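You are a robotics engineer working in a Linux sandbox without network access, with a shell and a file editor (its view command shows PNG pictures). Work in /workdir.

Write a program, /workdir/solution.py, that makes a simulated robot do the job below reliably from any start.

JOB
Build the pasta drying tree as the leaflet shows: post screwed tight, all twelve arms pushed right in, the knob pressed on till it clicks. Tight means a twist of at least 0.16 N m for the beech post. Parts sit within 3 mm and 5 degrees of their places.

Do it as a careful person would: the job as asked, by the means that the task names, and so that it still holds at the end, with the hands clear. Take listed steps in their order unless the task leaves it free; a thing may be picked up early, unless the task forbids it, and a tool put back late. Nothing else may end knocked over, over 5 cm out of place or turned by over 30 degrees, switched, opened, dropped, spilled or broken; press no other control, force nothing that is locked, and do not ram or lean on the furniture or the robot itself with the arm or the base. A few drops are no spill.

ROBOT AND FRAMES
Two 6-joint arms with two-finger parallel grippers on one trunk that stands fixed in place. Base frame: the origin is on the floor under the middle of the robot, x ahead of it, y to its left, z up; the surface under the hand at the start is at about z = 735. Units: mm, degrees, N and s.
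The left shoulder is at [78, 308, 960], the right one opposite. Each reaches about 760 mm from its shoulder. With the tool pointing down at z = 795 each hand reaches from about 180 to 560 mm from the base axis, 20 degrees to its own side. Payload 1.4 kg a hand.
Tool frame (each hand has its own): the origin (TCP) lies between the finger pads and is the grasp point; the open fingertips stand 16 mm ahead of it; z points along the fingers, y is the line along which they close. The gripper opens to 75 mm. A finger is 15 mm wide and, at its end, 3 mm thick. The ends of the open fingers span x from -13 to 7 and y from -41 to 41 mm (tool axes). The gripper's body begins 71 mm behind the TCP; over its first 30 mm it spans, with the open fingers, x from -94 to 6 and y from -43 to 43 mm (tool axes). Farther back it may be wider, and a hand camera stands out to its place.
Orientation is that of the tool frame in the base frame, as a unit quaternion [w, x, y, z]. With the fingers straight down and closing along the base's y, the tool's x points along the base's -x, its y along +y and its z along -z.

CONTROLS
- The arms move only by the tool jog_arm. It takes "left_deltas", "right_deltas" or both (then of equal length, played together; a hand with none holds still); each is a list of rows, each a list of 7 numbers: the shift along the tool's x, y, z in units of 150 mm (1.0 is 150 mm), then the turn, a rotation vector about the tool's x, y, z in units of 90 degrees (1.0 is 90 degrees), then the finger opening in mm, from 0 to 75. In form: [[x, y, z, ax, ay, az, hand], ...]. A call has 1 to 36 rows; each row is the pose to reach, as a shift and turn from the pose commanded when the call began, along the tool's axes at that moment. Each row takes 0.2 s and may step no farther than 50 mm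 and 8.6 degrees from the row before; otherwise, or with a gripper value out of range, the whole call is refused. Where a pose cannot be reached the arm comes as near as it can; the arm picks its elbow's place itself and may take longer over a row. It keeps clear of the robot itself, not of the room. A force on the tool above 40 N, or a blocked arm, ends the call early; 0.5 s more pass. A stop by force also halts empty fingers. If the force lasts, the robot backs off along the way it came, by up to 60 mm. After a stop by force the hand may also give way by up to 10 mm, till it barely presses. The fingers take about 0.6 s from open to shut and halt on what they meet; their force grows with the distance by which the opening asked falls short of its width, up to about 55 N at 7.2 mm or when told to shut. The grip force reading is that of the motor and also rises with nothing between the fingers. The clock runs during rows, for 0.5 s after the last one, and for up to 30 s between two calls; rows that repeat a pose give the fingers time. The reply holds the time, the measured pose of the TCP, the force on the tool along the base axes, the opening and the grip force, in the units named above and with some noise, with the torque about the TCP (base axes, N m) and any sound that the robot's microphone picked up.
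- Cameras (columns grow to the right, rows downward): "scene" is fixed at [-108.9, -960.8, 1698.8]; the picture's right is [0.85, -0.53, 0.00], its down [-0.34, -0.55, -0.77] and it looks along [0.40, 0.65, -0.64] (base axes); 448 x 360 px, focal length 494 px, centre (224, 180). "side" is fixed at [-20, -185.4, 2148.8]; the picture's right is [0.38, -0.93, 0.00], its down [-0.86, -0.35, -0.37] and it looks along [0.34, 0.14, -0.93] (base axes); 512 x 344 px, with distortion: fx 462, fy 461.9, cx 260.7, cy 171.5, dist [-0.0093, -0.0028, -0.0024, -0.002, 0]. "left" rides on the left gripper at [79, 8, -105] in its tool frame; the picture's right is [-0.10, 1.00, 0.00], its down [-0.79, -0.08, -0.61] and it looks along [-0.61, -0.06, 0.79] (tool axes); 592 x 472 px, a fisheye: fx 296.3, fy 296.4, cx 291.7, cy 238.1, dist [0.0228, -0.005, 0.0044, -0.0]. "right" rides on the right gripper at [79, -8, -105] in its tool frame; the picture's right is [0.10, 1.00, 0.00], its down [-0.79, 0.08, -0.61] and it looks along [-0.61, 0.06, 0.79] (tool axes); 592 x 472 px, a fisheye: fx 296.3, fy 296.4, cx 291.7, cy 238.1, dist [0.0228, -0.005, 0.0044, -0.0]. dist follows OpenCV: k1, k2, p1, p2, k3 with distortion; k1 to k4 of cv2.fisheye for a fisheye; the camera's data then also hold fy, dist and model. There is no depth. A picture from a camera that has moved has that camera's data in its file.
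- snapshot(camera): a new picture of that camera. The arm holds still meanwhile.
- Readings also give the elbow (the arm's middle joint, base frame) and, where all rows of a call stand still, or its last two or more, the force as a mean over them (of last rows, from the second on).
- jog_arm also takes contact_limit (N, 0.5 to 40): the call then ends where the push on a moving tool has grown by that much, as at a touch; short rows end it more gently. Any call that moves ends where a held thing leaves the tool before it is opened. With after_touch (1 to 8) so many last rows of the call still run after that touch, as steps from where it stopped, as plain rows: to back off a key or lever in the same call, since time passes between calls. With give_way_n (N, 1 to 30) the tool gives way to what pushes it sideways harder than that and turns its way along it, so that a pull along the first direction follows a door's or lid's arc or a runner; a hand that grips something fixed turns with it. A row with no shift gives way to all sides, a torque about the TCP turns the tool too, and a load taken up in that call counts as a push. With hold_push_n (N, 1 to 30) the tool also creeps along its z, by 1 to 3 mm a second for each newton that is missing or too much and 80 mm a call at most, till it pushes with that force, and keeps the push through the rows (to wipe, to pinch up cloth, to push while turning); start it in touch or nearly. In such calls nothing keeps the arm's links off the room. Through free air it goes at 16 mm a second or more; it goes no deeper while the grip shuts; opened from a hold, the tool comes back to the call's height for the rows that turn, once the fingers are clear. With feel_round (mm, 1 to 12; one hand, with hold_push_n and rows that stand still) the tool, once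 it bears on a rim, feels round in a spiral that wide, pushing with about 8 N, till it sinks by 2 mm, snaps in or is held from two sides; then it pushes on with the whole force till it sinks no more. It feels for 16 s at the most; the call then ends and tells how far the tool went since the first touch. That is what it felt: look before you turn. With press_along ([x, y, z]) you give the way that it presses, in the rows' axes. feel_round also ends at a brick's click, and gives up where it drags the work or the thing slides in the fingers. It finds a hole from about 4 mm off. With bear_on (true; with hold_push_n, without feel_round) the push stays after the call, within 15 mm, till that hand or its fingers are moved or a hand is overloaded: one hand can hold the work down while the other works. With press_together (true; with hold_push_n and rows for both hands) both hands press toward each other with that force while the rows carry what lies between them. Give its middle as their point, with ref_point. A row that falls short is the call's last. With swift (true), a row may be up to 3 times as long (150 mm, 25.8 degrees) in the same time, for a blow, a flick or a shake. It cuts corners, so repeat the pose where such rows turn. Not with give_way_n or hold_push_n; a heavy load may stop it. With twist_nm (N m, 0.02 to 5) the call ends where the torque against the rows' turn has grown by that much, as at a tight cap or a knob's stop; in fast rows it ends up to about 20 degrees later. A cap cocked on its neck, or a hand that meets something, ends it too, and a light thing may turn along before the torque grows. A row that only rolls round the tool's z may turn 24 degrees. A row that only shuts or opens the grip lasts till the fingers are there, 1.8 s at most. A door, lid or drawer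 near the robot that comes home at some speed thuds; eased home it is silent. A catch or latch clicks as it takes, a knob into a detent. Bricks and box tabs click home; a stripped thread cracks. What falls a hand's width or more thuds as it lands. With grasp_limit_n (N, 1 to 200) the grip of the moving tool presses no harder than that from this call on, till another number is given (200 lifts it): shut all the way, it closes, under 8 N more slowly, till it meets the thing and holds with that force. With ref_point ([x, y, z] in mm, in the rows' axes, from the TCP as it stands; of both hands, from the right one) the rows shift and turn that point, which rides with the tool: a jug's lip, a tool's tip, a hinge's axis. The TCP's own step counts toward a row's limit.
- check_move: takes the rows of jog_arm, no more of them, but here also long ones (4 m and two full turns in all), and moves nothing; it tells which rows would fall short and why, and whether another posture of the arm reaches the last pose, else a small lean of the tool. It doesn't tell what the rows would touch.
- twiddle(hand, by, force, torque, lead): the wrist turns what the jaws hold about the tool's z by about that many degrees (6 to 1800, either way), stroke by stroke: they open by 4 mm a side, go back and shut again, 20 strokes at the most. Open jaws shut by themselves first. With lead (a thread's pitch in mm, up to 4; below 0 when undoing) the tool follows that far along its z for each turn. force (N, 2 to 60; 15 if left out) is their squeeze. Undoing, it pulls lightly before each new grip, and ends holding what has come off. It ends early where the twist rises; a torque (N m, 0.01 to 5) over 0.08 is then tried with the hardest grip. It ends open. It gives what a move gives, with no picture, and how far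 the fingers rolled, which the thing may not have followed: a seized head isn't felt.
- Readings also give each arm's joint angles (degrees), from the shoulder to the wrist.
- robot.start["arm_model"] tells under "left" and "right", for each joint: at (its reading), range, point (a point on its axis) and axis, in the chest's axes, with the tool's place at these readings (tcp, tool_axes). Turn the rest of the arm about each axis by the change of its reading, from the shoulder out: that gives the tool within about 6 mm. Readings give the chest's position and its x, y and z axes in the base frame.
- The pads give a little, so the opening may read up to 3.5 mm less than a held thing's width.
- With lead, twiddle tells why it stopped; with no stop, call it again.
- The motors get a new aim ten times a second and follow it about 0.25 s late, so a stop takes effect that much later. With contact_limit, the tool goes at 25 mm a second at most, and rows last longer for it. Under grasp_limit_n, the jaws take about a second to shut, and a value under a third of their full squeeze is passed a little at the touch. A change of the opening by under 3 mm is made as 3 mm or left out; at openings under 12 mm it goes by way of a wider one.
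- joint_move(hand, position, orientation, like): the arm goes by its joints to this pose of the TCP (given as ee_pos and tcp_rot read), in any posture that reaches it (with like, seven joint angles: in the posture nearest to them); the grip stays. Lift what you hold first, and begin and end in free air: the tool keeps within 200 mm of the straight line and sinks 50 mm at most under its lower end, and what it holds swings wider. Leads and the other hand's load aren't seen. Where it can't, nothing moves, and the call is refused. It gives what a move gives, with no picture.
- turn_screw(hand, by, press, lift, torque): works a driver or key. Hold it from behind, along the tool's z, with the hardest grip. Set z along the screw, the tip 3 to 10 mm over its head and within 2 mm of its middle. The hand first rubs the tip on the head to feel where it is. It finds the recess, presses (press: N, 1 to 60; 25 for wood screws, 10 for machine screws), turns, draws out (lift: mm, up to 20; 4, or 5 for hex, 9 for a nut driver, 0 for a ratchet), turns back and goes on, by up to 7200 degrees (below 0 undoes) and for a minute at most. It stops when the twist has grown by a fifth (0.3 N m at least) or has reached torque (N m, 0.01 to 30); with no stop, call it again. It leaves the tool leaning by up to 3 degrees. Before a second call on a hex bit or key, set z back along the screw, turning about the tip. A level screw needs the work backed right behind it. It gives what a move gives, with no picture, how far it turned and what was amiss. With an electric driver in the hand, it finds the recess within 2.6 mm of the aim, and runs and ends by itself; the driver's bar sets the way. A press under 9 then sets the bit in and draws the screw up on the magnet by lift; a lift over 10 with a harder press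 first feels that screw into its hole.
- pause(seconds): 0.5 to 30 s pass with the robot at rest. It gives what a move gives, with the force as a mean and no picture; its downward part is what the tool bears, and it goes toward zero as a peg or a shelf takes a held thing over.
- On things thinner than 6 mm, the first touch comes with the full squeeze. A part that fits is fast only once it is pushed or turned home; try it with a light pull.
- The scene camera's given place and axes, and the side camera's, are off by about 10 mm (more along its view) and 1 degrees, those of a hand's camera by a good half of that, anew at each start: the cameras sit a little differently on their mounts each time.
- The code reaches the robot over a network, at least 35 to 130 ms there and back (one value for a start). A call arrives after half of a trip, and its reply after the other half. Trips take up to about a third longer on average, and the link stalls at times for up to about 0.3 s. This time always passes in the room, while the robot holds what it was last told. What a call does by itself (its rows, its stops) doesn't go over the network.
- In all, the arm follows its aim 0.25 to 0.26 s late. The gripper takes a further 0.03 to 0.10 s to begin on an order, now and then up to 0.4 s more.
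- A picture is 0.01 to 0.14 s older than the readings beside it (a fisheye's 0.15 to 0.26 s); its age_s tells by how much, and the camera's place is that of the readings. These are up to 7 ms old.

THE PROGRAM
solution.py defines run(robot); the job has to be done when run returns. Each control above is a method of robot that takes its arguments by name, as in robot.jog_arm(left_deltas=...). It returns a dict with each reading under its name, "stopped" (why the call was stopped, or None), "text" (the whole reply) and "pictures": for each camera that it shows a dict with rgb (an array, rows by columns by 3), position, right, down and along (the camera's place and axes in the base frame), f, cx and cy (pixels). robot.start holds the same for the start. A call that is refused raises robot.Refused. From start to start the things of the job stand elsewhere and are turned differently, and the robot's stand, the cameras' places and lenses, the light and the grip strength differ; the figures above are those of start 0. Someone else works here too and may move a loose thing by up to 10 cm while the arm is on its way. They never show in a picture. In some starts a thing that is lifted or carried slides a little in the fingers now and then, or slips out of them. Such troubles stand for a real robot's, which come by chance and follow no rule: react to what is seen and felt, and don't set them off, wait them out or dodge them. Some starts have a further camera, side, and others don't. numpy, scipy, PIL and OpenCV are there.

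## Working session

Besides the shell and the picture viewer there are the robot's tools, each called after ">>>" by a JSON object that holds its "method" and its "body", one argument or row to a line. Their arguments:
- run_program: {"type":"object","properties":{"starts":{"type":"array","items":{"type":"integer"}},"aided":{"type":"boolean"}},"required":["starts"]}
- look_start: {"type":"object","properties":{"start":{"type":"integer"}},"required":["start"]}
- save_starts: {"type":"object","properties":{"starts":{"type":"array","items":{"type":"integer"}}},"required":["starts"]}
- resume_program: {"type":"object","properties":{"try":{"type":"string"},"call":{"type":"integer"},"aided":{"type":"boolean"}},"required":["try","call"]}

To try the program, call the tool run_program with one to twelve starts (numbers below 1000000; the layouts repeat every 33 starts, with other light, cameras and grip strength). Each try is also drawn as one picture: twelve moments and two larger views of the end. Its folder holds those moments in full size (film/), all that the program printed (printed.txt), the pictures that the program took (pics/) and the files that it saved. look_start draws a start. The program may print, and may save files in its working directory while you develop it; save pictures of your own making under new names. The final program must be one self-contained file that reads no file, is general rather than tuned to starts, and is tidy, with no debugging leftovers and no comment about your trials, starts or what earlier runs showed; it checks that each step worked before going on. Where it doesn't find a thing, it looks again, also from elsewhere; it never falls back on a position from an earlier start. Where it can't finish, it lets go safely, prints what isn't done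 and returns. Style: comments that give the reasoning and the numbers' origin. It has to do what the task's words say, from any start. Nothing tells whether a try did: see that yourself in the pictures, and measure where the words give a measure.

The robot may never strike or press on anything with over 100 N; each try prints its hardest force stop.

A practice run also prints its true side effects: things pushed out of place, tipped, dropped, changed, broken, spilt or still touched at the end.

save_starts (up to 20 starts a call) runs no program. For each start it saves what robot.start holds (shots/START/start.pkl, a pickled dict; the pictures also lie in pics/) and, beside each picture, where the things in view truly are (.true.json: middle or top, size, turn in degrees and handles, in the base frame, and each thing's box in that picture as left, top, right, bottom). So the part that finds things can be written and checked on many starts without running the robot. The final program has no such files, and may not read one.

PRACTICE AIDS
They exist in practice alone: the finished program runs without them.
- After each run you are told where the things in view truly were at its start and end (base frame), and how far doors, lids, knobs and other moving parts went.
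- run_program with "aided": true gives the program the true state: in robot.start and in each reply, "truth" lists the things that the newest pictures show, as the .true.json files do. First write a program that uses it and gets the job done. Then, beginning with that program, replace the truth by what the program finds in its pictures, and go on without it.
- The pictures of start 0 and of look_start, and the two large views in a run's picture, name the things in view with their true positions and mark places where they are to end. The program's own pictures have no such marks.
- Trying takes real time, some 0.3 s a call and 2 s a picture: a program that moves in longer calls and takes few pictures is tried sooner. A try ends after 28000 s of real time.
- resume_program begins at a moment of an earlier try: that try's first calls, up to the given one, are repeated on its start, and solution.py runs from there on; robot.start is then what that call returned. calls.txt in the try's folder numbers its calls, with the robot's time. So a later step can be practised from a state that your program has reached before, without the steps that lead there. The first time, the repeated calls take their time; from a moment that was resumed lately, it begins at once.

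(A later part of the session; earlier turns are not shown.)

```bash
cd /workdir && ls && ls runs && cat e3.py && for s in 22 6; do echo == $s; grep -v '  see' runs/010_start$s/dbg.txt | cut -c1-260 | head -90; done
```

```text
build.py
cal0.py
cal1.py
cal2.py
cal2_1.pkl
cal2_22.pkl
cal2_28.pkl
cal2_29.pkl
cal2_3.pkl
cal2_9.pkl
cal3.py
cal4.py
cal5.py
cal_0.pkl
cal_23.pkl
cal_26.pkl
cal_33.pkl
cal_66.pkl
cal_7.pkl
devwrap.py
e1.py
e2.py
e3.py
fakebot.py
fit0.py
geo.py
kin.py
lag.py
lib0.py
mont.py
pics
plot.py
rect.py
replay.py
runs
shots
solution.py
src
start0
stiff.py
summ.py
sv.py
t_col.py
t_dim.py
t_fing.py
t_fing2.py
t_fing3.py
t_kin.py
t_knob.py
t_survey.py
t_track.py
v
vis0.py
003_start0
004_start0
004_start17
005_start0
005_start23
005_start26
005_start33
005_start66
005_start7
006_start0
007_start1
007_start10
007_start14
007_start15
007_start22
007_start28
007_start29
007_start3
007_start32
007_start5
007_start8
007_start9
008_start3
008_start5
008_start6
009_start1
009_start22
009_start28
009_start29
009_start3
009_start9
010_start22
010_start3
010_start5
010_start6
def arc(job, arm, centre, angle, sink=0.0, start=None):
    T = arm.tool(arm.told if start is None else start)
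    return np.array([arm.reading_for(shifted(swung(T, centre, t * angle * Z), -t * sink * Z)) for t in np.linspace(0, 1, 2 + int(abs(angle) / 5))])
def experiment(job):
    job.finish()
    arm = job.worker; helper = job.other(arm); c = place(job.foot.pose); post = job.post
    job.play({helper: job.rows(helper, job.line(helper, backed(helper.tool(), 60)), STEADY)})
    span = min(job.span, 90) - 10
    for k in range(8):
        dbg('stroke', k)
        job.play({arm: job.rows(arm, arc(job, arm, c, -span), 40)})
        dbg('torque', job.reply[arm.name + '_wrist_torque'])
        job.squeeze({arm: 62})
        job.put(post, post.world(), [2, 2, 2, 1, 1, 10]); arm.load = 0
        job.play({arm: job.rows(arm, arc(job, arm, c, span), 60, 62) + job.still(arm, 0)})
        job.look(helper, job.foot, post); job.look(arm, job.foot, post)
        dbg('post over foot', gap(job.foot.pose, post.pose))
        if between(post.pose[:3, 2], Z) > 10: break
        job.squeeze({arm: 0})
        if arm.width < 30: break
        job.put(post, post.pose, [1] * 6, arm)
        checkpoint(job, f'stroke{k}')
== 22
[1] play l rows=5 t=1.6 at [ 283.4  320.6 1050.8] lag [-1.7 -1.   0.4 -0.1 -0.2  0.3] F [-0.2 -0.5 -1.2] w 75.1   
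[1] play r rows=5 t=1.6 at [ 283.1 -317.8 1050.8] lag [-1.4 -1.7  0.4 -0.1 -0.2  0.2] F [ 0.1  0.7 -2.2] w 75.1   
[2] TRUTH marbl[476,-67,752,82,0] beech[280,-74,768,-163,85] red t[439,-210,751,-110,88]
[4] play l rows=9 t=4.2 at [ 436.4  238.9 1042.5] lag [ 1.9 -0.1  0.4 -0.  -0.3  0.4] F [-2.9  0.7 -2.9] w 75.1   
[4] play r rows=9 t=4.2 at [ 437.  -239.  1042.6] lag [ 1.3  0.2  0.3 -0.2 -0.4 -0.2] F [-3.4 -0.4 -1. ] w 75.1   
[7] play l rows=10 t=7.0 at [ 342.4  137.6 1041.2] lag [ 0.3 -1.5 -0.2 -0.2 -0.4 -0.4] F [ 3.  -2.2  0.8] w 75.1   
[7] play r rows=10 t=7.0 at [ 343.4 -137.1 1040.3] lag [-0.7  1.   0.7  0.1 -0.2  0.7] F [-0.9 -0.1 -1.8] w 75.1   
[10] play l rows=10 t=9.8 at [ 409.   359.  1040.2] lag [-0.6  0.3 -0.1 -0.1  0.3 -0.1] F [-1.4 -0.9 -0.5] w 75.1   
[10] play r rows=10 t=9.8 at [ 408.9 -358.5 1040.3] lag [-0.5 -0.8 -0.3  0.4  0.1  0.5] F [-3.3 -0.6 -1.1] w 75.1   
[12] rack 1 [0.57, 0.76, 0.72, 0.69] [531. 216.   0.] 18
[12] rack -1 [0.82, 0.81, 0.53, 0.78] [ 459. -381.    0.] 10
[12] foot 1.26 [474. -66.   0.]
[12] post lying 0.77 [279. -84.   0.] 82
[12] post standing 0.64 [ 270. -111.    0.]
[12] holes 6.71 [6.71 2.  ]
[12] knob 0.98 [ 441. -207.    0.]
[12] CHECKPOINT set_post
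[12] post plan [(60.72566395320325, 'right', (115, 18, 0, 100, 2.0, 23.146393174685585))]
[13] play r rows=9 t=18.2 at [289.5 -71.7 827.4] lag [ 1.3  0.7 -1.2 -0.5 -0.3 -0.1] F [-0.4 -0.6  1.8] w 65.9   
[15] play r rows=6 t=20.2 at [280.1 -82.7 769.5] lag [ 0.5 -0.5 -0.9 -0.5 -0.2  0.1] F [-0.4  0.5  2. ] w 65.9   
[16] play r rows=2 t=21.4 at [279.8 -82.6 769. ] lag [ 0.7 -0.5 -0.4 -0.2 -0.1 -0.1] F [2.6 2.6 3.7] w 43.3   
[17] play r rows=5 t=22.9 at [282.  -79.7 813.9] lag [-1.2 -3.1  4.3 -0.7  0.4 -0.1] F [ 0.2 -0.3 -4.2] w 43.3   
[18] TRUTH marbl[476,-67,752,82,0] beech[283,-72,813,-162,84] red t[439,-210,751,-110,88]
[19] play r rows=12 t=26.1 at [475.4 -71.  902.1] lag [ 0.9  1.9  5.8  1.4 -1.1  0.9] F [-1.4 -0.7 -1.2] w 43.3   
[20] play l rows=12 t=29.1 at [389.1 -44.  863.4] lag [ 0.7  0.4 -0.4 -0.1 -0.5  0.5] F [0.1 0.6 3. ] w 75.1   
[21] TRUTH marbl[476,-67,752,82,0] beech[477,-67,909,-122,1] red t[439,-210,751,-110,88]
[22] post off [ 1.57  0.4  -7.52 -0.13 -0.56  0.  ]
[23] play r rows=4 t=30.7 at [476.5 -70.6 895. ] lag [ 0.8  2.8  5.2  1.2 -1.5  1. ] F [ 0.7 -0.3 -1.2] w 43.3   
[24] play r rows=2 t=31.7 at [476.8 -70.3 894.1] lag [ 0.7  3.1  5.   1.1 -1.5  0.7] F [ 0.4  0.  -1.3] w 43.3   
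[25] TRUTH marbl[476,-67,752,82,0] beech[478,-67,901,-122,0] red t[439,-210,751,-110,88]
[26] post off [-0.44 -0.47 -1.33 -0.26  0.16 -0.  ]
[26] CHECKPOINT screw_post
[27] play r rows=5 t=33.5 at [476.2 -70.1 886.5] lag [ 1.3  2.6  4.4  1.1 -1.6  0.7] F [-0.7 -0.6 -0.5] w 43.3   
[27] post over foot [-0.7   0.37 33.75]
[28] play r rows=5 t=35.1 at [475.2 -68.2 884.1] lag [ 2.3  0.7 -1.1  0.2 -1.2 -0.1] F [-4.9 -5.2  5.7] w 43.3   
[28] post over foot [-0.85  4.   31.35]
[29] play r rows=4 t=36.5 at [474.9 -67.5 883.1] lag [ 2.5  0.  -6.1 -0.8 -0.9 -0.7] F [-4.6 -7.1  9.2] w 43.3   
[29] post over foot [-0.7   6.75 30.51]
[30] TRUTH marbl[477,-66,753,82,0] beech[477,-66,893,-120,0] red t[439,-210,751,-110,88]
[31] post over foot [-0.19  7.03 30.  ]
[31] CHECKPOINT end
[32] play l rows=5 t=38.3 at [340.2 -32.7 897.2] lag [-0.3  1.8  0.4 -0.1  0.1  0.1] F [ 2.  -2.5 -0.7] w 75.1   
[32] stroke 0
[33] play r rows=18 t=41.7 at [480.7 -68.5 883.4] lag [-0.3  0.6  0.2  0.  -0.   0.1] F [-4.2 -4.3  3.1] w 43.3   [('right hand out of reach, approached as far as the arm can', 'row 14 (row 14: the arm would meet the other arm; short by 0.0 mm and 7.0 degrees)
[33] torque [0.29, -0.17, 0.07]
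[34] play r rows=2 t=43.7 at [481.1 -69.7 883.8] lag [-0.8  1.7 -0.2 -0.2  0.   0.6] F [ 0.8 -0.1 -0.7] w 62.2   
[35] play r rows=18 t=47.9 at [474.1 -63.1 878.4] lag [ 4.4 -0.4  6.7  1.6 -1.5 -0.5] F [ 3.2 -0.2  0.7] w 62.2   
[36] TRUTH marbl[484,-70,752,88,0] beech[484,-70,893,-179,0] red t[439,-210,751,-110,88]
[37] post over foot [ 0.72  0.23 31.81 -0.09 -0.79  1.95]
[38] play r rows=2 t=49.4 at [481.1 -61.1 878.4] lag [-1.4 -1.8  7.2  1.1  0.4 -0.5] F [-1.   2.9  0.2] w 42.2   
[38] CHECKPOINT stroke0
[38] stroke 1
[39] play r rows=26 t=55.2 at [478.8 -71.3 877.5] lag [ 2.9  2.7  8.1  0.6 -1.9  0.4] F [-2.  -3.3 -1. ] w 42.2   
[39] torque [0.39, -0.26, 0.09]
[40] play r rows=2 t=56.4 at [478.3 -71.1 877.9] lag [ 3.3  2.4  7.6  0.7 -2.1  0.3] F [-2.5 -2.7 -2.1] w 62.2   
[41] play r rows=18 t=60.5 at [475.5 -62.8 878.4] lag [ 4.2 -0.1  7.1  1.4 -1.6 -0.5] F [-5.2  1.   0. ] w 62.2   
[42] TRUTH marbl[470,-77,752,72,0] beech[470,-77,892,150,0] red t[439,-210,751,-110,88]
[43] post over foot [ -0.29   0.16  31.29   0.03   0.53 -51.63]
[44] play r rows=2 t=62.7 at [471.7 -63.8 878.6] lag [ 7.6  0.5  6.8  1.5 -2.5 -0.7] F [-3.3 -1.6 -0.3] w 42.2   
[44] CHECKPOINT stroke1
[44] stroke 2
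[45] play r rows=26 t=68.5 at [476.  -64.7 878. ] lag [ 5.2 -3.6  7.4 -0.3 -2.1 -1. ] F [ 1.1  1.7 -6.2] w 42.2   
[45] torque [0.61, -0.75, 0.07]
[46] play r rows=2 t=69.7 at [476.3 -66.2 877.8] lag [ 5.  -2.1  7.6  0.4 -2.  -1. ] F [-1.7 -0.6 -2.7] w 62.2   
[47] play r rows=18 t=73.9 at [470.1 -62.  878.7] lag [ 9.2 -1.3  6.7  1.8 -3.1 -0.4] F [-3.8  0.4  1. ] w 62.2   
[48] TRUTH marbl[462,-71,752,62,0] beech[462,-71,892,124,0] red t[439,-210,751,-110,88]
[49] post over foot [  -0.16    0.2    31.12   -0.33    0.15 -132.27]
[50] play r rows=2 t=75.9 at [468.5 -63.  880.2] lag [10.8 -0.6  5.1  1.5 -3.6 -0.7] F [-7.8 -0.7  2.3] w 42.5   
[50] CHECKPOINT stroke2
[50] stroke 3
[51] play r rows=26 t=81.7 at [475.  -65.9 877.1] lag [ 5.9 -2.4  8.2  0.2 -2.6 -1. ] F [-1.7 -1.3 -0.9] w 42.2   
[51] torque [0.55, -0.45, 0.09]
[52] play r rows=2 t=82.9 at [476.4 -68.2 877.6] lag [ 4.6 -0.1  7.7  0.7 -2.1 -0.4] F [-3.2 -2.4  0.5] w 62.2   
[53] play r rows=18 t=87.1 at [474.8 -63.1 878.9] lag [ 4.5 -0.5  6.4  1.7 -1.6 -0.5] F [-5.5  0.2 -0.3] w 62.2   
[54] TRUTH marbl[466,-69,752,61,0] beech[466,-69,892,66,0] red t[439,-210,751,-110,88]
[55] post over foot [  1.22  -0.16  30.     0.01   0.12 122.13]
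[56] play r rows=2 t=88.5 at [470.5 -62.9 880.3] lag [ 8.6 -0.9  4.8  1.1 -2.9 -0.6] F [-1.2 -1.8  2.3] w 42.9   
[56] CHECKPOINT stroke3
[56] stroke 4
[57] play r rows=26 t=94.3 at [474.9 -65.7 877.5] lag [ 5.9 -2.5  7.6 -0.  -2.3 -1.1] F [-4.3 -2.4  2.5] w 42.5   
[57] torque [0.12, 0.27, 0.05]
[58] play r rows=2 t=95.5 at [477.4 -67.4 879.4] lag [ 3.3 -0.8  5.7  0.8 -1.6 -0.6] F [-1.7  0.1  0.7] w 61.4   
[59] play r rows=18 t=99.7 at [475.2 -63.5 878.4] lag [ 3.9 -0.3  6.8  1.5 -1.6 -0.7] F [-0.9  1.4  0.6] w 61.4   
[60] TRUTH marbl[468,-66,752,59,0] beech[468,-66,891,-14,0] red t[439,-210,751,-110,88]
[61] post over foot [-5.79  2.09 53.93  0.58  0.73 16.72]
[62] play r rows=2 t=101.1 at [471.8 -64.1 878.9] lag [ 6.7 -0.   6.2  1.5 -2.4 -0.8] F [-7.9 -0.4 -1.3] w 43.3   
[62] CHECKPOINT stroke4
[62] stroke 5
[63] play r rows=25 t=106.7 at [474.2 -64.8 876.6] lag [ 6.1 -2.9  8.5 -0.  -2.6 -1.4] F [-3.2 -1.4  1.5] w 43.3   
[63] torque [0.24, 0.17, 0.11]
== 6
[1] play l rows=6 t=1.8 at [ 283.   317.5 1050.5] lag [-1.3  2.1  0.7  0.1  0.1  0.4] F [0.  0.9 0.2] w 75.0   
[1] play r rows=6 t=1.8 at [ 281.4 -320.2 1050.6] lag [0.4 0.7 0.6 0.2 0.2 0.5] F [1.7 0.4 2. ] w 75.0   
[2] TRUTH marbl[386,37,752,96,0] beech[319,168,766,18,95] red t[320,-104,751,-24,88]
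[4] play l rows=9 t=4.5 at [ 436.7  239.2 1042.8] lag [ 1.6 -0.4  0.1  0.2 -0.3  0.3] F [-3.3  1.5 -1.9] w 75.0   
[4] play r rows=9 t=4.5 at [ 437.5 -238.6 1043.8] lag [ 0.8 -0.2 -0.9 -0.  -0.  -0.5] F [-0.1 -1.2 -0.6] w 75.0   
[7] play l rows=10 t=7.4 at [ 343.9  137.1 1041.1] lag [-1.2 -1.  -0.1 -0.1 -0.1 -0.6] F [-2.   1.2 -2. ] w 75.0   
[7] play r rows=10 t=7.4 at [ 343.7 -137.2 1040.8] lag [-1.   1.1  0.2  0.1 -0.1  0.5] F [0.9 0.6 1.2] w 75.0   
[10] play l rows=10 t=10.2 at [ 409.5  359.3 1040. ] lag [-1.1 -0.   0.  -0.3  0.2 -0.3] F [ 0.3 -0.2  0.1] w 75.0   
[10] play r rows=10 t=10.2 at [ 409.6 -358.4 1040.5] lag [-1.2 -0.9 -0.5  0.1  0.2  0.4] F [0.8 0.2 1.2] w 75.0   
[12] rack 1 [0.58, 0.65, 0.68, 0.79] [525. 387.   0.] -18
[12] rack -1 [0.81, 0.81, 0.5, 0.82] [ 420. -288.    0.] -34
[12] foot 1.27 [384.  36.   0.]
[12] post lying 0.6 [318. 168.   0.] 2
[12] post standing 0.55 [369. 171.   0.]
[12] holes 8.87 [8.87 4.2 ]
[12] knob 0.98 [ 315. -102.    0.]
[12] CHECKPOINT set_post
[12] post plan [(76.12694212887308, 'left', (80, 18, 0, 100, 7.391573901675088, 22.4380331665174))]
[13] play l rows=12 t=19.3 at [299.5 159.8 827.2] lag [-0.4  0.1 -1.   0.4 -0.2  0.2] F [0.  0.7 0.3] w 66.0   
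[15] play l rows=7 t=21.5 at [274.7 168.9 772.5] lag [ 1.  -0.9 -1.  -0.  -0.2 -0.1] F [ 0.7 -0.2 -0.4] w 66.0   
[16] play l rows=2 t=23.2 at [275.1 168.6 771.9] lag [ 0.6 -0.7 -0.4  0.  -0.1 -0.1] F [ 0.4 -0.4  2. ] w 43.2   
[17] play l rows=6 t=25.0 at [277.9 166.8 816.6] lag [-1.9  1.2  4.6  0.5  0.7 -0. ] F [ 1.  -0.8 -4.2] w 43.2   
[18] TRUTH marbl[386,37,752,96,0] beech[322,168,811,34,94] red t[320,-104,751,-24,88]
[19] play l rows=12 t=28.2 at [380.2  37.9 862.4] lag [ 2.1 -1.8  7.2 -0.7 -2.   0.6] F [-1.1  0.3 -1.6] w 43.2   
[20] play r rows=8 t=30.4 at [410.2 -51.9 862.9] lag [-0.3  1.7 -0.2  0.4  0.1  0.1] F [ 1.5 -0.3  0.5] w 75.0   
[21] TRUTH marbl[386,37,752,96,0] beech[384,38,908,179,3] red t[320,-104,751,-24,88]
[22] post off [ 7.63 -2.24 -6.65 -0.5  -3.55  0.02]
[23] play l rows=11 t=33.5 at [382.4  35.4 856.4] lag [ 1.3 -0.9  5.6 -0.5 -1.5  0.5] F [-0.6 -0.6 -0.6] w 43.2   
[24] play l rows=2 t=34.5 at [381.4  37.2 855.1] lag [ 1.7 -1.9  5.8 -0.9 -1.3  0.4] F [ 0.2 -0.1 -2.8] w 43.2   
[25] play l rows=2 t=35.5 at [381.5  37.1 855.3] lag [ 2.  -2.8  6.  -1.2 -1.1  0.3] F [-0.2  0.6 -2.6] w 43.2   
[26] play l rows=2 t=36.5 at [381.8  35.1 855.7] lag [ 1.9 -1.7  5.6 -1.5 -1.1  0.6] F [-0.1  0.  -4.8] w 43.2   
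[27] TRUTH marbl[386,37,752,96,0] beech[384,37,902,178,0] red t[320,-104,751,-24,88]
[28] post off [ 0.89 -1.   -2.08 -0.35 -0.31  0.  ]
[29] play l rows=3 t=38.0 at [382.1  35.9 854.6] lag [ 2.4 -2.2  3.7 -1.2 -1.2  0.8] F [-0.9 -0.3 -1.3] w 43.2   
[30] play l rows=2 t=39.0 at [382.1  35.9 853.1] lag [ 2.2 -1.9  4.  -1.1 -1.3  0.8] F [ 0.  -0.6 -1.1] w 43.2   
[31] TRUTH marbl[386,37,752,96,0] beech[384,38,901,178,0] red t[320,-104,751,-24,88]
[32] post off [ 0.28 -0.11 -0.42  0.12 -0.06  0.  ]
[32] CHECKPOINT screw_post
[33] play l rows=5 t=41.0 at [383.1  35.5 846.2] lag [ 1.6 -1.6  3.2 -1.6 -1.3  0.9] F [1.9 0.2 1.1] w 43.2   
[33] post over foot [ 0.71 -0.36 31.89]
[34] play l rows=5 t=42.5 at [385.5  36.6 845. ] lag [-0.8 -2.7 -3.6 -2.   0.4 -0.2] F [-5.   1.   8.7] w 43.2   
[34] post over foot [ 5.63  1.47 30.85]
[35] play l rows=4 t=44.0 at [386.3  36.7 844.1] lag [-1.6 -2.7 -8.7 -2.1  1.6 -0.8] F [-11.2   0.7  13.7] w 43.2   
[35] post over foot [ 7.94  1.82 30.12]
[36] TRUTH marbl[385,37,752,96,0] beech[385,37,893,179,0] red t[320,-104,751,-24,88]
[37] post over foot [ 6.65  1.63 31.16]
[37] CHECKPOINT end
[38] play r rows=7 t=46.3 at [422.3 -99.4 893.8] lag [ 0.4  0.2  2.1  0.3 -0.4  0.1] F [ 0.5  0.5 -2.4] w 75.0   
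[38] stroke 0
[39] play l rows=19 t=50.7 at [388.   34.9 845.4] lag [-5.3  3.3 -9.2  1.3  2.4 -0.1] F [-0.3  0.1  0.9] w 43.2   
[39] torque [-0.32, -0.09, 0.01]
[40] play l rows=2 t=51.9 at [382.9  37.3 837.1] lag [-0.2  0.8 -0.9  0.2  0.2 -0. ] F [ 0.  -0.4  1.2] w 62.1   
[41] play l rows=13 t=55.1 at [385.   33.6 837.4] lag [-0.1 -0.3  0.2 -0.1 -0.2  0.2] F [0.4 1.9 0.9] w 62.1   
[42] TRUTH marbl[388,33,752,99,0] beech[388,33,892,99,0] red t[320,-104,751,-24,88]
[43] post over foot [  0.98   0.12  30.92   0.07   0.09 -81.85]
[44] play l rows=2 t=57.1 at [383.4  32.6 836.3] lag [ 0.1  1.6 -0.5 -0.1 -0.3  0.8] F [ 1.4 -2.9  0.9] w 43.7   
[44] CHECKPOINT stroke0
[44] stroke 1
[45] play l rows=19 t=61.6 at [383.8  37.5 836.7] lag [-0.3  1.7 -0.8 -0.1  0.8  0.1] F [-2.4 -3.2  0.2] w 43.6   
[45] torque [-0.09, -0.27, 0.04]
[46] play l rows=2 t=62.8 at [385.9  39.  836.5] lag [-2.3  0.2 -0.7  0.1  0.6  0.1] F [ 0.4 -0.2 -0.6] w 62.5   
[47] play l rows=13 t=66.0 at [383.6  33.6 835.9] lag [-0.1  0.6 -0.1 -0.1 -0.1  0.3] F [-0.3  1.8  1.2] w 62.5   
[48] TRUTH marbl[384,33,752,96,0] beech[384,33,892,18,0] red t[320,-104,751,-24,88]
[49] post over foot [   1.18   -0.1    30.22    0.46   -0.64 -162.62]
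[50] play l rows=2 t=67.7 at [384.5  33.  836.7] lag [-0.5  1.8 -0.7 -0.3 -0.1  0.5] F [ 3.1 -2.7  0. ] w 43.3   
[50] CHECKPOINT stroke1
[50] stroke 2
[51] play l rows=19 t=72.2 at [380.9  36.3 836.6] lag [ 3.4  2.5 -0.6  0.2  1.1  1.4] F [-4.5 -0.5  0. ] w 43.2   
[51] torque [-0.1, -0.47, 0.08]
[52] play l rows=2 t=73.4 at [383.2  37.2 836.4] lag [ 1.   1.5 -0.4 -0.   0.7  0.7] F [-0.2 -0.2 -1.9] w 62.1   
[53] play l rows=13 t=76.7 at [384.6  34.8 836. ] lag [-0.5  0.  -0.  -0.  -0.1 -0. ] F [-1.1  1.   1.4] w 62.1   
[54] TRUTH marbl[378,36,752,91,0] beech[378,36,891,-64,0] red t[320,-104,751,-24,88]
[55] post over foot [  1.06   0.07  29.55  -0.24   0.42 115.54]
[56] play l rows=2 t=78.8 at [385.   36.1 836.1] lag [-0.5 -1.4 -0.1 -0.7 -0.  -0.1] F [ 0.2 -0.1  2.3] w 42.5   
[56] CHECKPOINT stroke2
[56] stroke 3
[57] play l rows=19 t=83.2 at [380.3  36.7 836.2] lag [ 4.   1.5 -0.2 -0.   1.1  1.6] F [-5.1  0.2  0.5] w 42.4   
[57] torque [0.25, -0.53, 0.11]
[58] play l rows=2 t=84.4 at [382.1  37.7 835.9] lag [2.2 0.6 0.1 0.1 0.3 0.5] F [-1.5  0.9  0.8] w 62.4   
[59] play l rows=13 t=87.6 at [385.4  34.2 836.6] lag [-0.9  0.6 -0.6  0.1  0.1  0.1] F [0.1 1.9 1. ] w 62.4   
[60] TRUTH marbl[375,41,752,86,0] beech[375,41,890,-146,0] red t[320,-104,751,-24,88]
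[61] post over foot [ 1.4   0.26 28.91 -0.05  0.3  32.83]
[62] play l rows=2 t=89.7 at [384.9  40.6 836.4] lag [ 0.3 -5.5 -0.3 -1.6  0.1 -0.8] F [ 2.  -0.8  0.3] w 42.0   
[62] CHECKPOINT stroke3
[62] stroke 4
[63] play l rows=19 t=94.2 at [381.4  36.4 836.5] lag [ 3.4  1.2 -0.4 -0.1  1.1  1.3] F [-6.1  0.   0.6] w 41.9   
[63] torque [0.2, -0.49, 0.15]
[64] play l rows=2 t=95.4 at [383.2  36.8 836.7] lag [ 1.6  0.8 -0.6  0.2  0.4  0.4] F [-0.8 -0.4  1. ] w 61.9   
[65] play l rows=13 t=98.6 at [385.4  36.3 835.9] lag [-0.2 -1.2  0.2 -0.2 -0.2  0.3] F [ 0.4  1.5 -1.3] w 61.9   
[66] TRUTH marbl[374,43,752,84,0] beech[374,43,890,149,0] red t[320,-104,751,-24,88]
```

```bash
cd /workdir && wc -l src/* && cat src/p1_base.py
```

```text
   23 src/dev_head.py
   36 src/dev_tail.py
  202 src/p1_base.py
  629 src/p2_vision.py
  249 src/p3_motion.py
  215 src/p4_job.py
 1354 total
"""Builds the pasta drying tree: post onto the foot, twelve arms level by level, then the knob.

The arms' readings are off by several degrees, so everything is measured with the hand cameras.
One Kalman filter holds the errors of both arms and the poses of the parts; each picture updates
it through the outlines of the parts' known shapes. Moves are planned in true space and turned
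into the readings that get there. Units: mm, degrees, N.
"""
from collections import namedtuple

import cv2
import numpy as np
from scipy.spatial.transform import Rotation

# Sizes of the kit, as the hand cameras measure them.
TABLE = 735.0                                   # height of the table top (task text)
FOOT_R, FOOT_H, STUD_H = 75.0, 20.0, 15.0
POST_R, POST_H, SPIGOT_R, SPIGOT_H = 22.0, 240.0, 5.0, 10.0
HOLE_Z = 100.0 + 24.0 * np.arange(6)            # six levels of two opposite holes ...
HOLE_TURN = 30.0                                # ... each turned this much from the one below
HOLE_DEPTH = 18.0
DOWEL_R, DOWEL_L = 6.0, 150.0
RACK_PITCH, RACK_H = 38.0, 22.0                 # the arms lie half sunk in their racks
BALL_R, BALL_Z, COLLAR_R, COLLAR_H = 16.0, 29.0, 15.0, 12.0
BEVEL = 1.5                                     # all rims are chamfered

X, Y, Z = np.eye(3)
RAD = np.pi / 180


class GiveUp(Exception):
    """A step could not be completed; the message says which."""


# ---------------------------------------------------------------- geometry

def norm(v):
    return np.linalg.norm(v, axis=-1)


def unit(v):
    v = np.asarray(v, float)
    return v / (norm(v)[..., None] + 1e-12)


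def dot(a, b):
    return (a * b).sum(-1)


def wrap(angle, period=360.0):
    return (angle + period / 2) % period - period / 2


def ramp(value, zero, one):
    return np.clip((value - zero) / (one - zero), 0, 1)


def heading(angle):
    """Level unit vector(s) at this azimuth."""
    a = np.asarray(angle) * RAD
    return np.stack([np.cos(a), np.sin(a), 0 * a], -1)


def azimuth(v):
    return np.arctan2(v[..., 1], v[..., 0]) / RAD


def between(a, b):
    return np.arccos(np.clip(dot(unit(a), unit(b)), -1, 1)) / RAD


def spin(axis, angle):
    """Rotation matrices about coordinate axis 0, 1 or 2."""
    a = np.asarray(angle, float) * RAD
    i, j = (axis + 1) % 3, (axis + 2) % 3
    R = np.zeros(a.shape + (3, 3))
    R[..., axis, axis] = 1
    R[..., i, i] = R[..., j, j] = np.cos(a)
    R[..., j, i], R[..., i, j] = np.sin(a), -np.sin(a)
    return R


def rot(vector):
    return cv2.Rodrigues(np.asarray(vector, float) * RAD)[0]


def rotvec(R):
    return Rotation.from_matrix(R).as_rotvec() / RAD


def frame(R=np.eye(3), p=(0, 0, 0)):
    R, p = np.asarray(R, float), np.asarray(p, float)
    T = np.zeros(np.broadcast_shapes(R.shape[:-2], p.shape[:-1]) + (4, 4))
    T[..., :3, :3], T[..., :3, 3], T[..., 3, 3] = R, p, 1
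    return T


def along(z, p=(0, 0, 0), x=Z):
    """Frame at p with this z axis, its x axis as near to x as can be."""
    z = unit(z)
    y = np.cross(z, x)
    y = unit(y if norm(y) > 1e-3 else np.cross(z, np.roll(x, 1)))
    return frame(np.column_stack([np.cross(y, z), y, z]), p)


def place(T):
    return T[..., :3, 3]


def inv(T):
    return np.linalg.inv(T)


def carry(T, points):
    return np.asarray(points) @ np.swapaxes(T[..., :3, :3], -1, -2) + (
        place(T) if T.ndim == 2 else place(T)[..., None, :])


def shifted(T, by):
    return frame(T[..., :3, :3], place(T) + by)


def nudged(T, twist):
    """T shifted by twist[:3] and turned about its own origin by twist[3:]."""
    return frame(rot(twist[3:6]) @ T[:3, :3], place(T) + twist[:3])


def swung(T, centre, vector):
    """T turned about a point."""
    return frame(rot(vector), centre) @ shifted(T, -np.asarray(centre))


def gap(A, B):
    """The twist that nudges A to B."""
    return np.r_[place(B) - place(A), rotvec(B[:3, :3] @ A[:3, :3].T)]


def to_segment(points, a, b):
    t = np.clip((points - a) @ (b - a) / (dot(b - a, b - a) + 1e-9), 0, 1)
    return norm(points - a - t[..., None] * (b - a))


# ---------------------------------------------------------------- arm model

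# Link sizes and joint ranges from robot.start["arm_model"]; the two arms are mirror images.
SHOULDER = np.array([60.0, 300.0, 960.0])       # on the first (upright) axis, level with the second
SHOULDER_OUT, UPPER_ARM, WRIST_LINK = 20.0, 264.0, 74.0
FOREARM = np.array([245.0, 0.0, 60.0])
WRIST = np.array([-44.0, 0.0, -166.3])          # where the last two axes cross, in the tool frame
LOWEST = np.array([-148.0, -88, 2, -88, 2, -118])
HIGHEST = np.array([173.0, 118, 175, 88, 178, 118])
TOOL_DOWN = np.diag([-1.0, 1, -1])


def chain(side, q):
    """Tool pose, a point on each joint axis and the axes; side is +1 (left) or -1 (right)."""
    q = np.asarray(q, float)
    yaw = spin(2, -side * q[..., 0])
    upper, fore, link = (yaw @ spin(1, a) for a in
                         (q[..., 1], q[..., 1] + q[..., 2] - 90, q[..., 1:4].sum(-1) - 180))
    hand = link @ spin(0, side * (q[..., 4] - 90))
    R = hand @ spin(2, side * q[..., 5]) @ TOOL_DOWN
    base = SHOULDER * [1, side, 1] + 0 * yaw[..., 0]
    shoulder = base + SHOULDER_OUT * yaw[..., 0]
    elbow = shoulder + UPPER_ARM * upper[..., 2]
    knuckle = elbow + fore @ FOREARM
    wrist = knuckle - WRIST_LINK * link[..., 2]
    points = np.stack([base, shoulder, elbow, knuckle, wrist, wrist], -2)
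    axes = np.stack([-side * yaw[..., 2]] + 3 * [yaw[..., 1]]
                    + [side * link[..., 0], side * hand[..., 2]], -2)
    return frame(R, wrist - R @ WRIST), points, axes


def joints_for(side, T):
    """Inverse of chain. Out of reach, the elbow angle comes out far beyond its range."""
    wrist = place(T) + T[..., :3, :3] @ WRIST - SHOULDER * [1, side, 1]
    yaw = azimuth(wrist)
    M = spin(2, -yaw) @ T[..., :3, :3] @ TOOL_DOWN
    pitch = np.arctan2(M[..., 0, 2], M[..., 2, 2])
    out = norm(wrist[..., :2]) - SHOULDER_OUT + WRIST_LINK * np.sin(pitch)
    up = wrist[..., 2] + WRIST_LINK * np.cos(pitch)
    fore = norm(FOREARM)
    cosine = (out ** 2 + up ** 2 - UPPER_ARM ** 2 - fore ** 2) / (2 * UPPER_ARM * fore)
    bend = np.arccos(np.clip(cosine, -1, 1))
    lean = np.arctan2(out, up) - np.arctan2(fore * np.sin(bend), UPPER_ARM + fore * np.cos(bend))
    j2, j3 = lean / RAD, (bend + np.arctan2(FOREARM[2], FOREARM[0])) / RAD
    return np.stack([-side * yaw, j2, np.where(cosine > 1, -90, j3), wrap(pitch / RAD + 180 - j2 - j3),
                     90 - side * np.arcsin(np.clip(M[..., 1, 2], -1, 1)) / RAD,
                     side * np.arctan2(M[..., 1, 0], M[..., 1, 1]) / RAD], -1)


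def leeway(q):
    """Degrees left to the nearest joint stop. The elbow is straight at 14, so it counts from 20."""
    return np.minimum(np.minimum(q - LOWEST, HIGHEST - q).min(-1), q[..., 2] - 20)


def weight_torques(tool, points, axes, load=0.0):
    """Gravity's torque (N m) at the joints, from rough link masses and a load in kg."""
    masses = [(1.3, points[1:3].mean(0), 2), (1.0, points[2:4].mean(0), 3),
              (0.45, 0.3 * points[3] + 0.7 * points[4], 4), (0.4, points[5], 5),
              (0.7, carry(tool, [-35, 0, -85]), 6), (load, place(tool), 5)]
    return sum(dot(axes, np.cross(at - points, -9.81e-3 * kg * Z)) * (np.arange(6) < carried_by)
               for kg, at, carried_by in masses)
```

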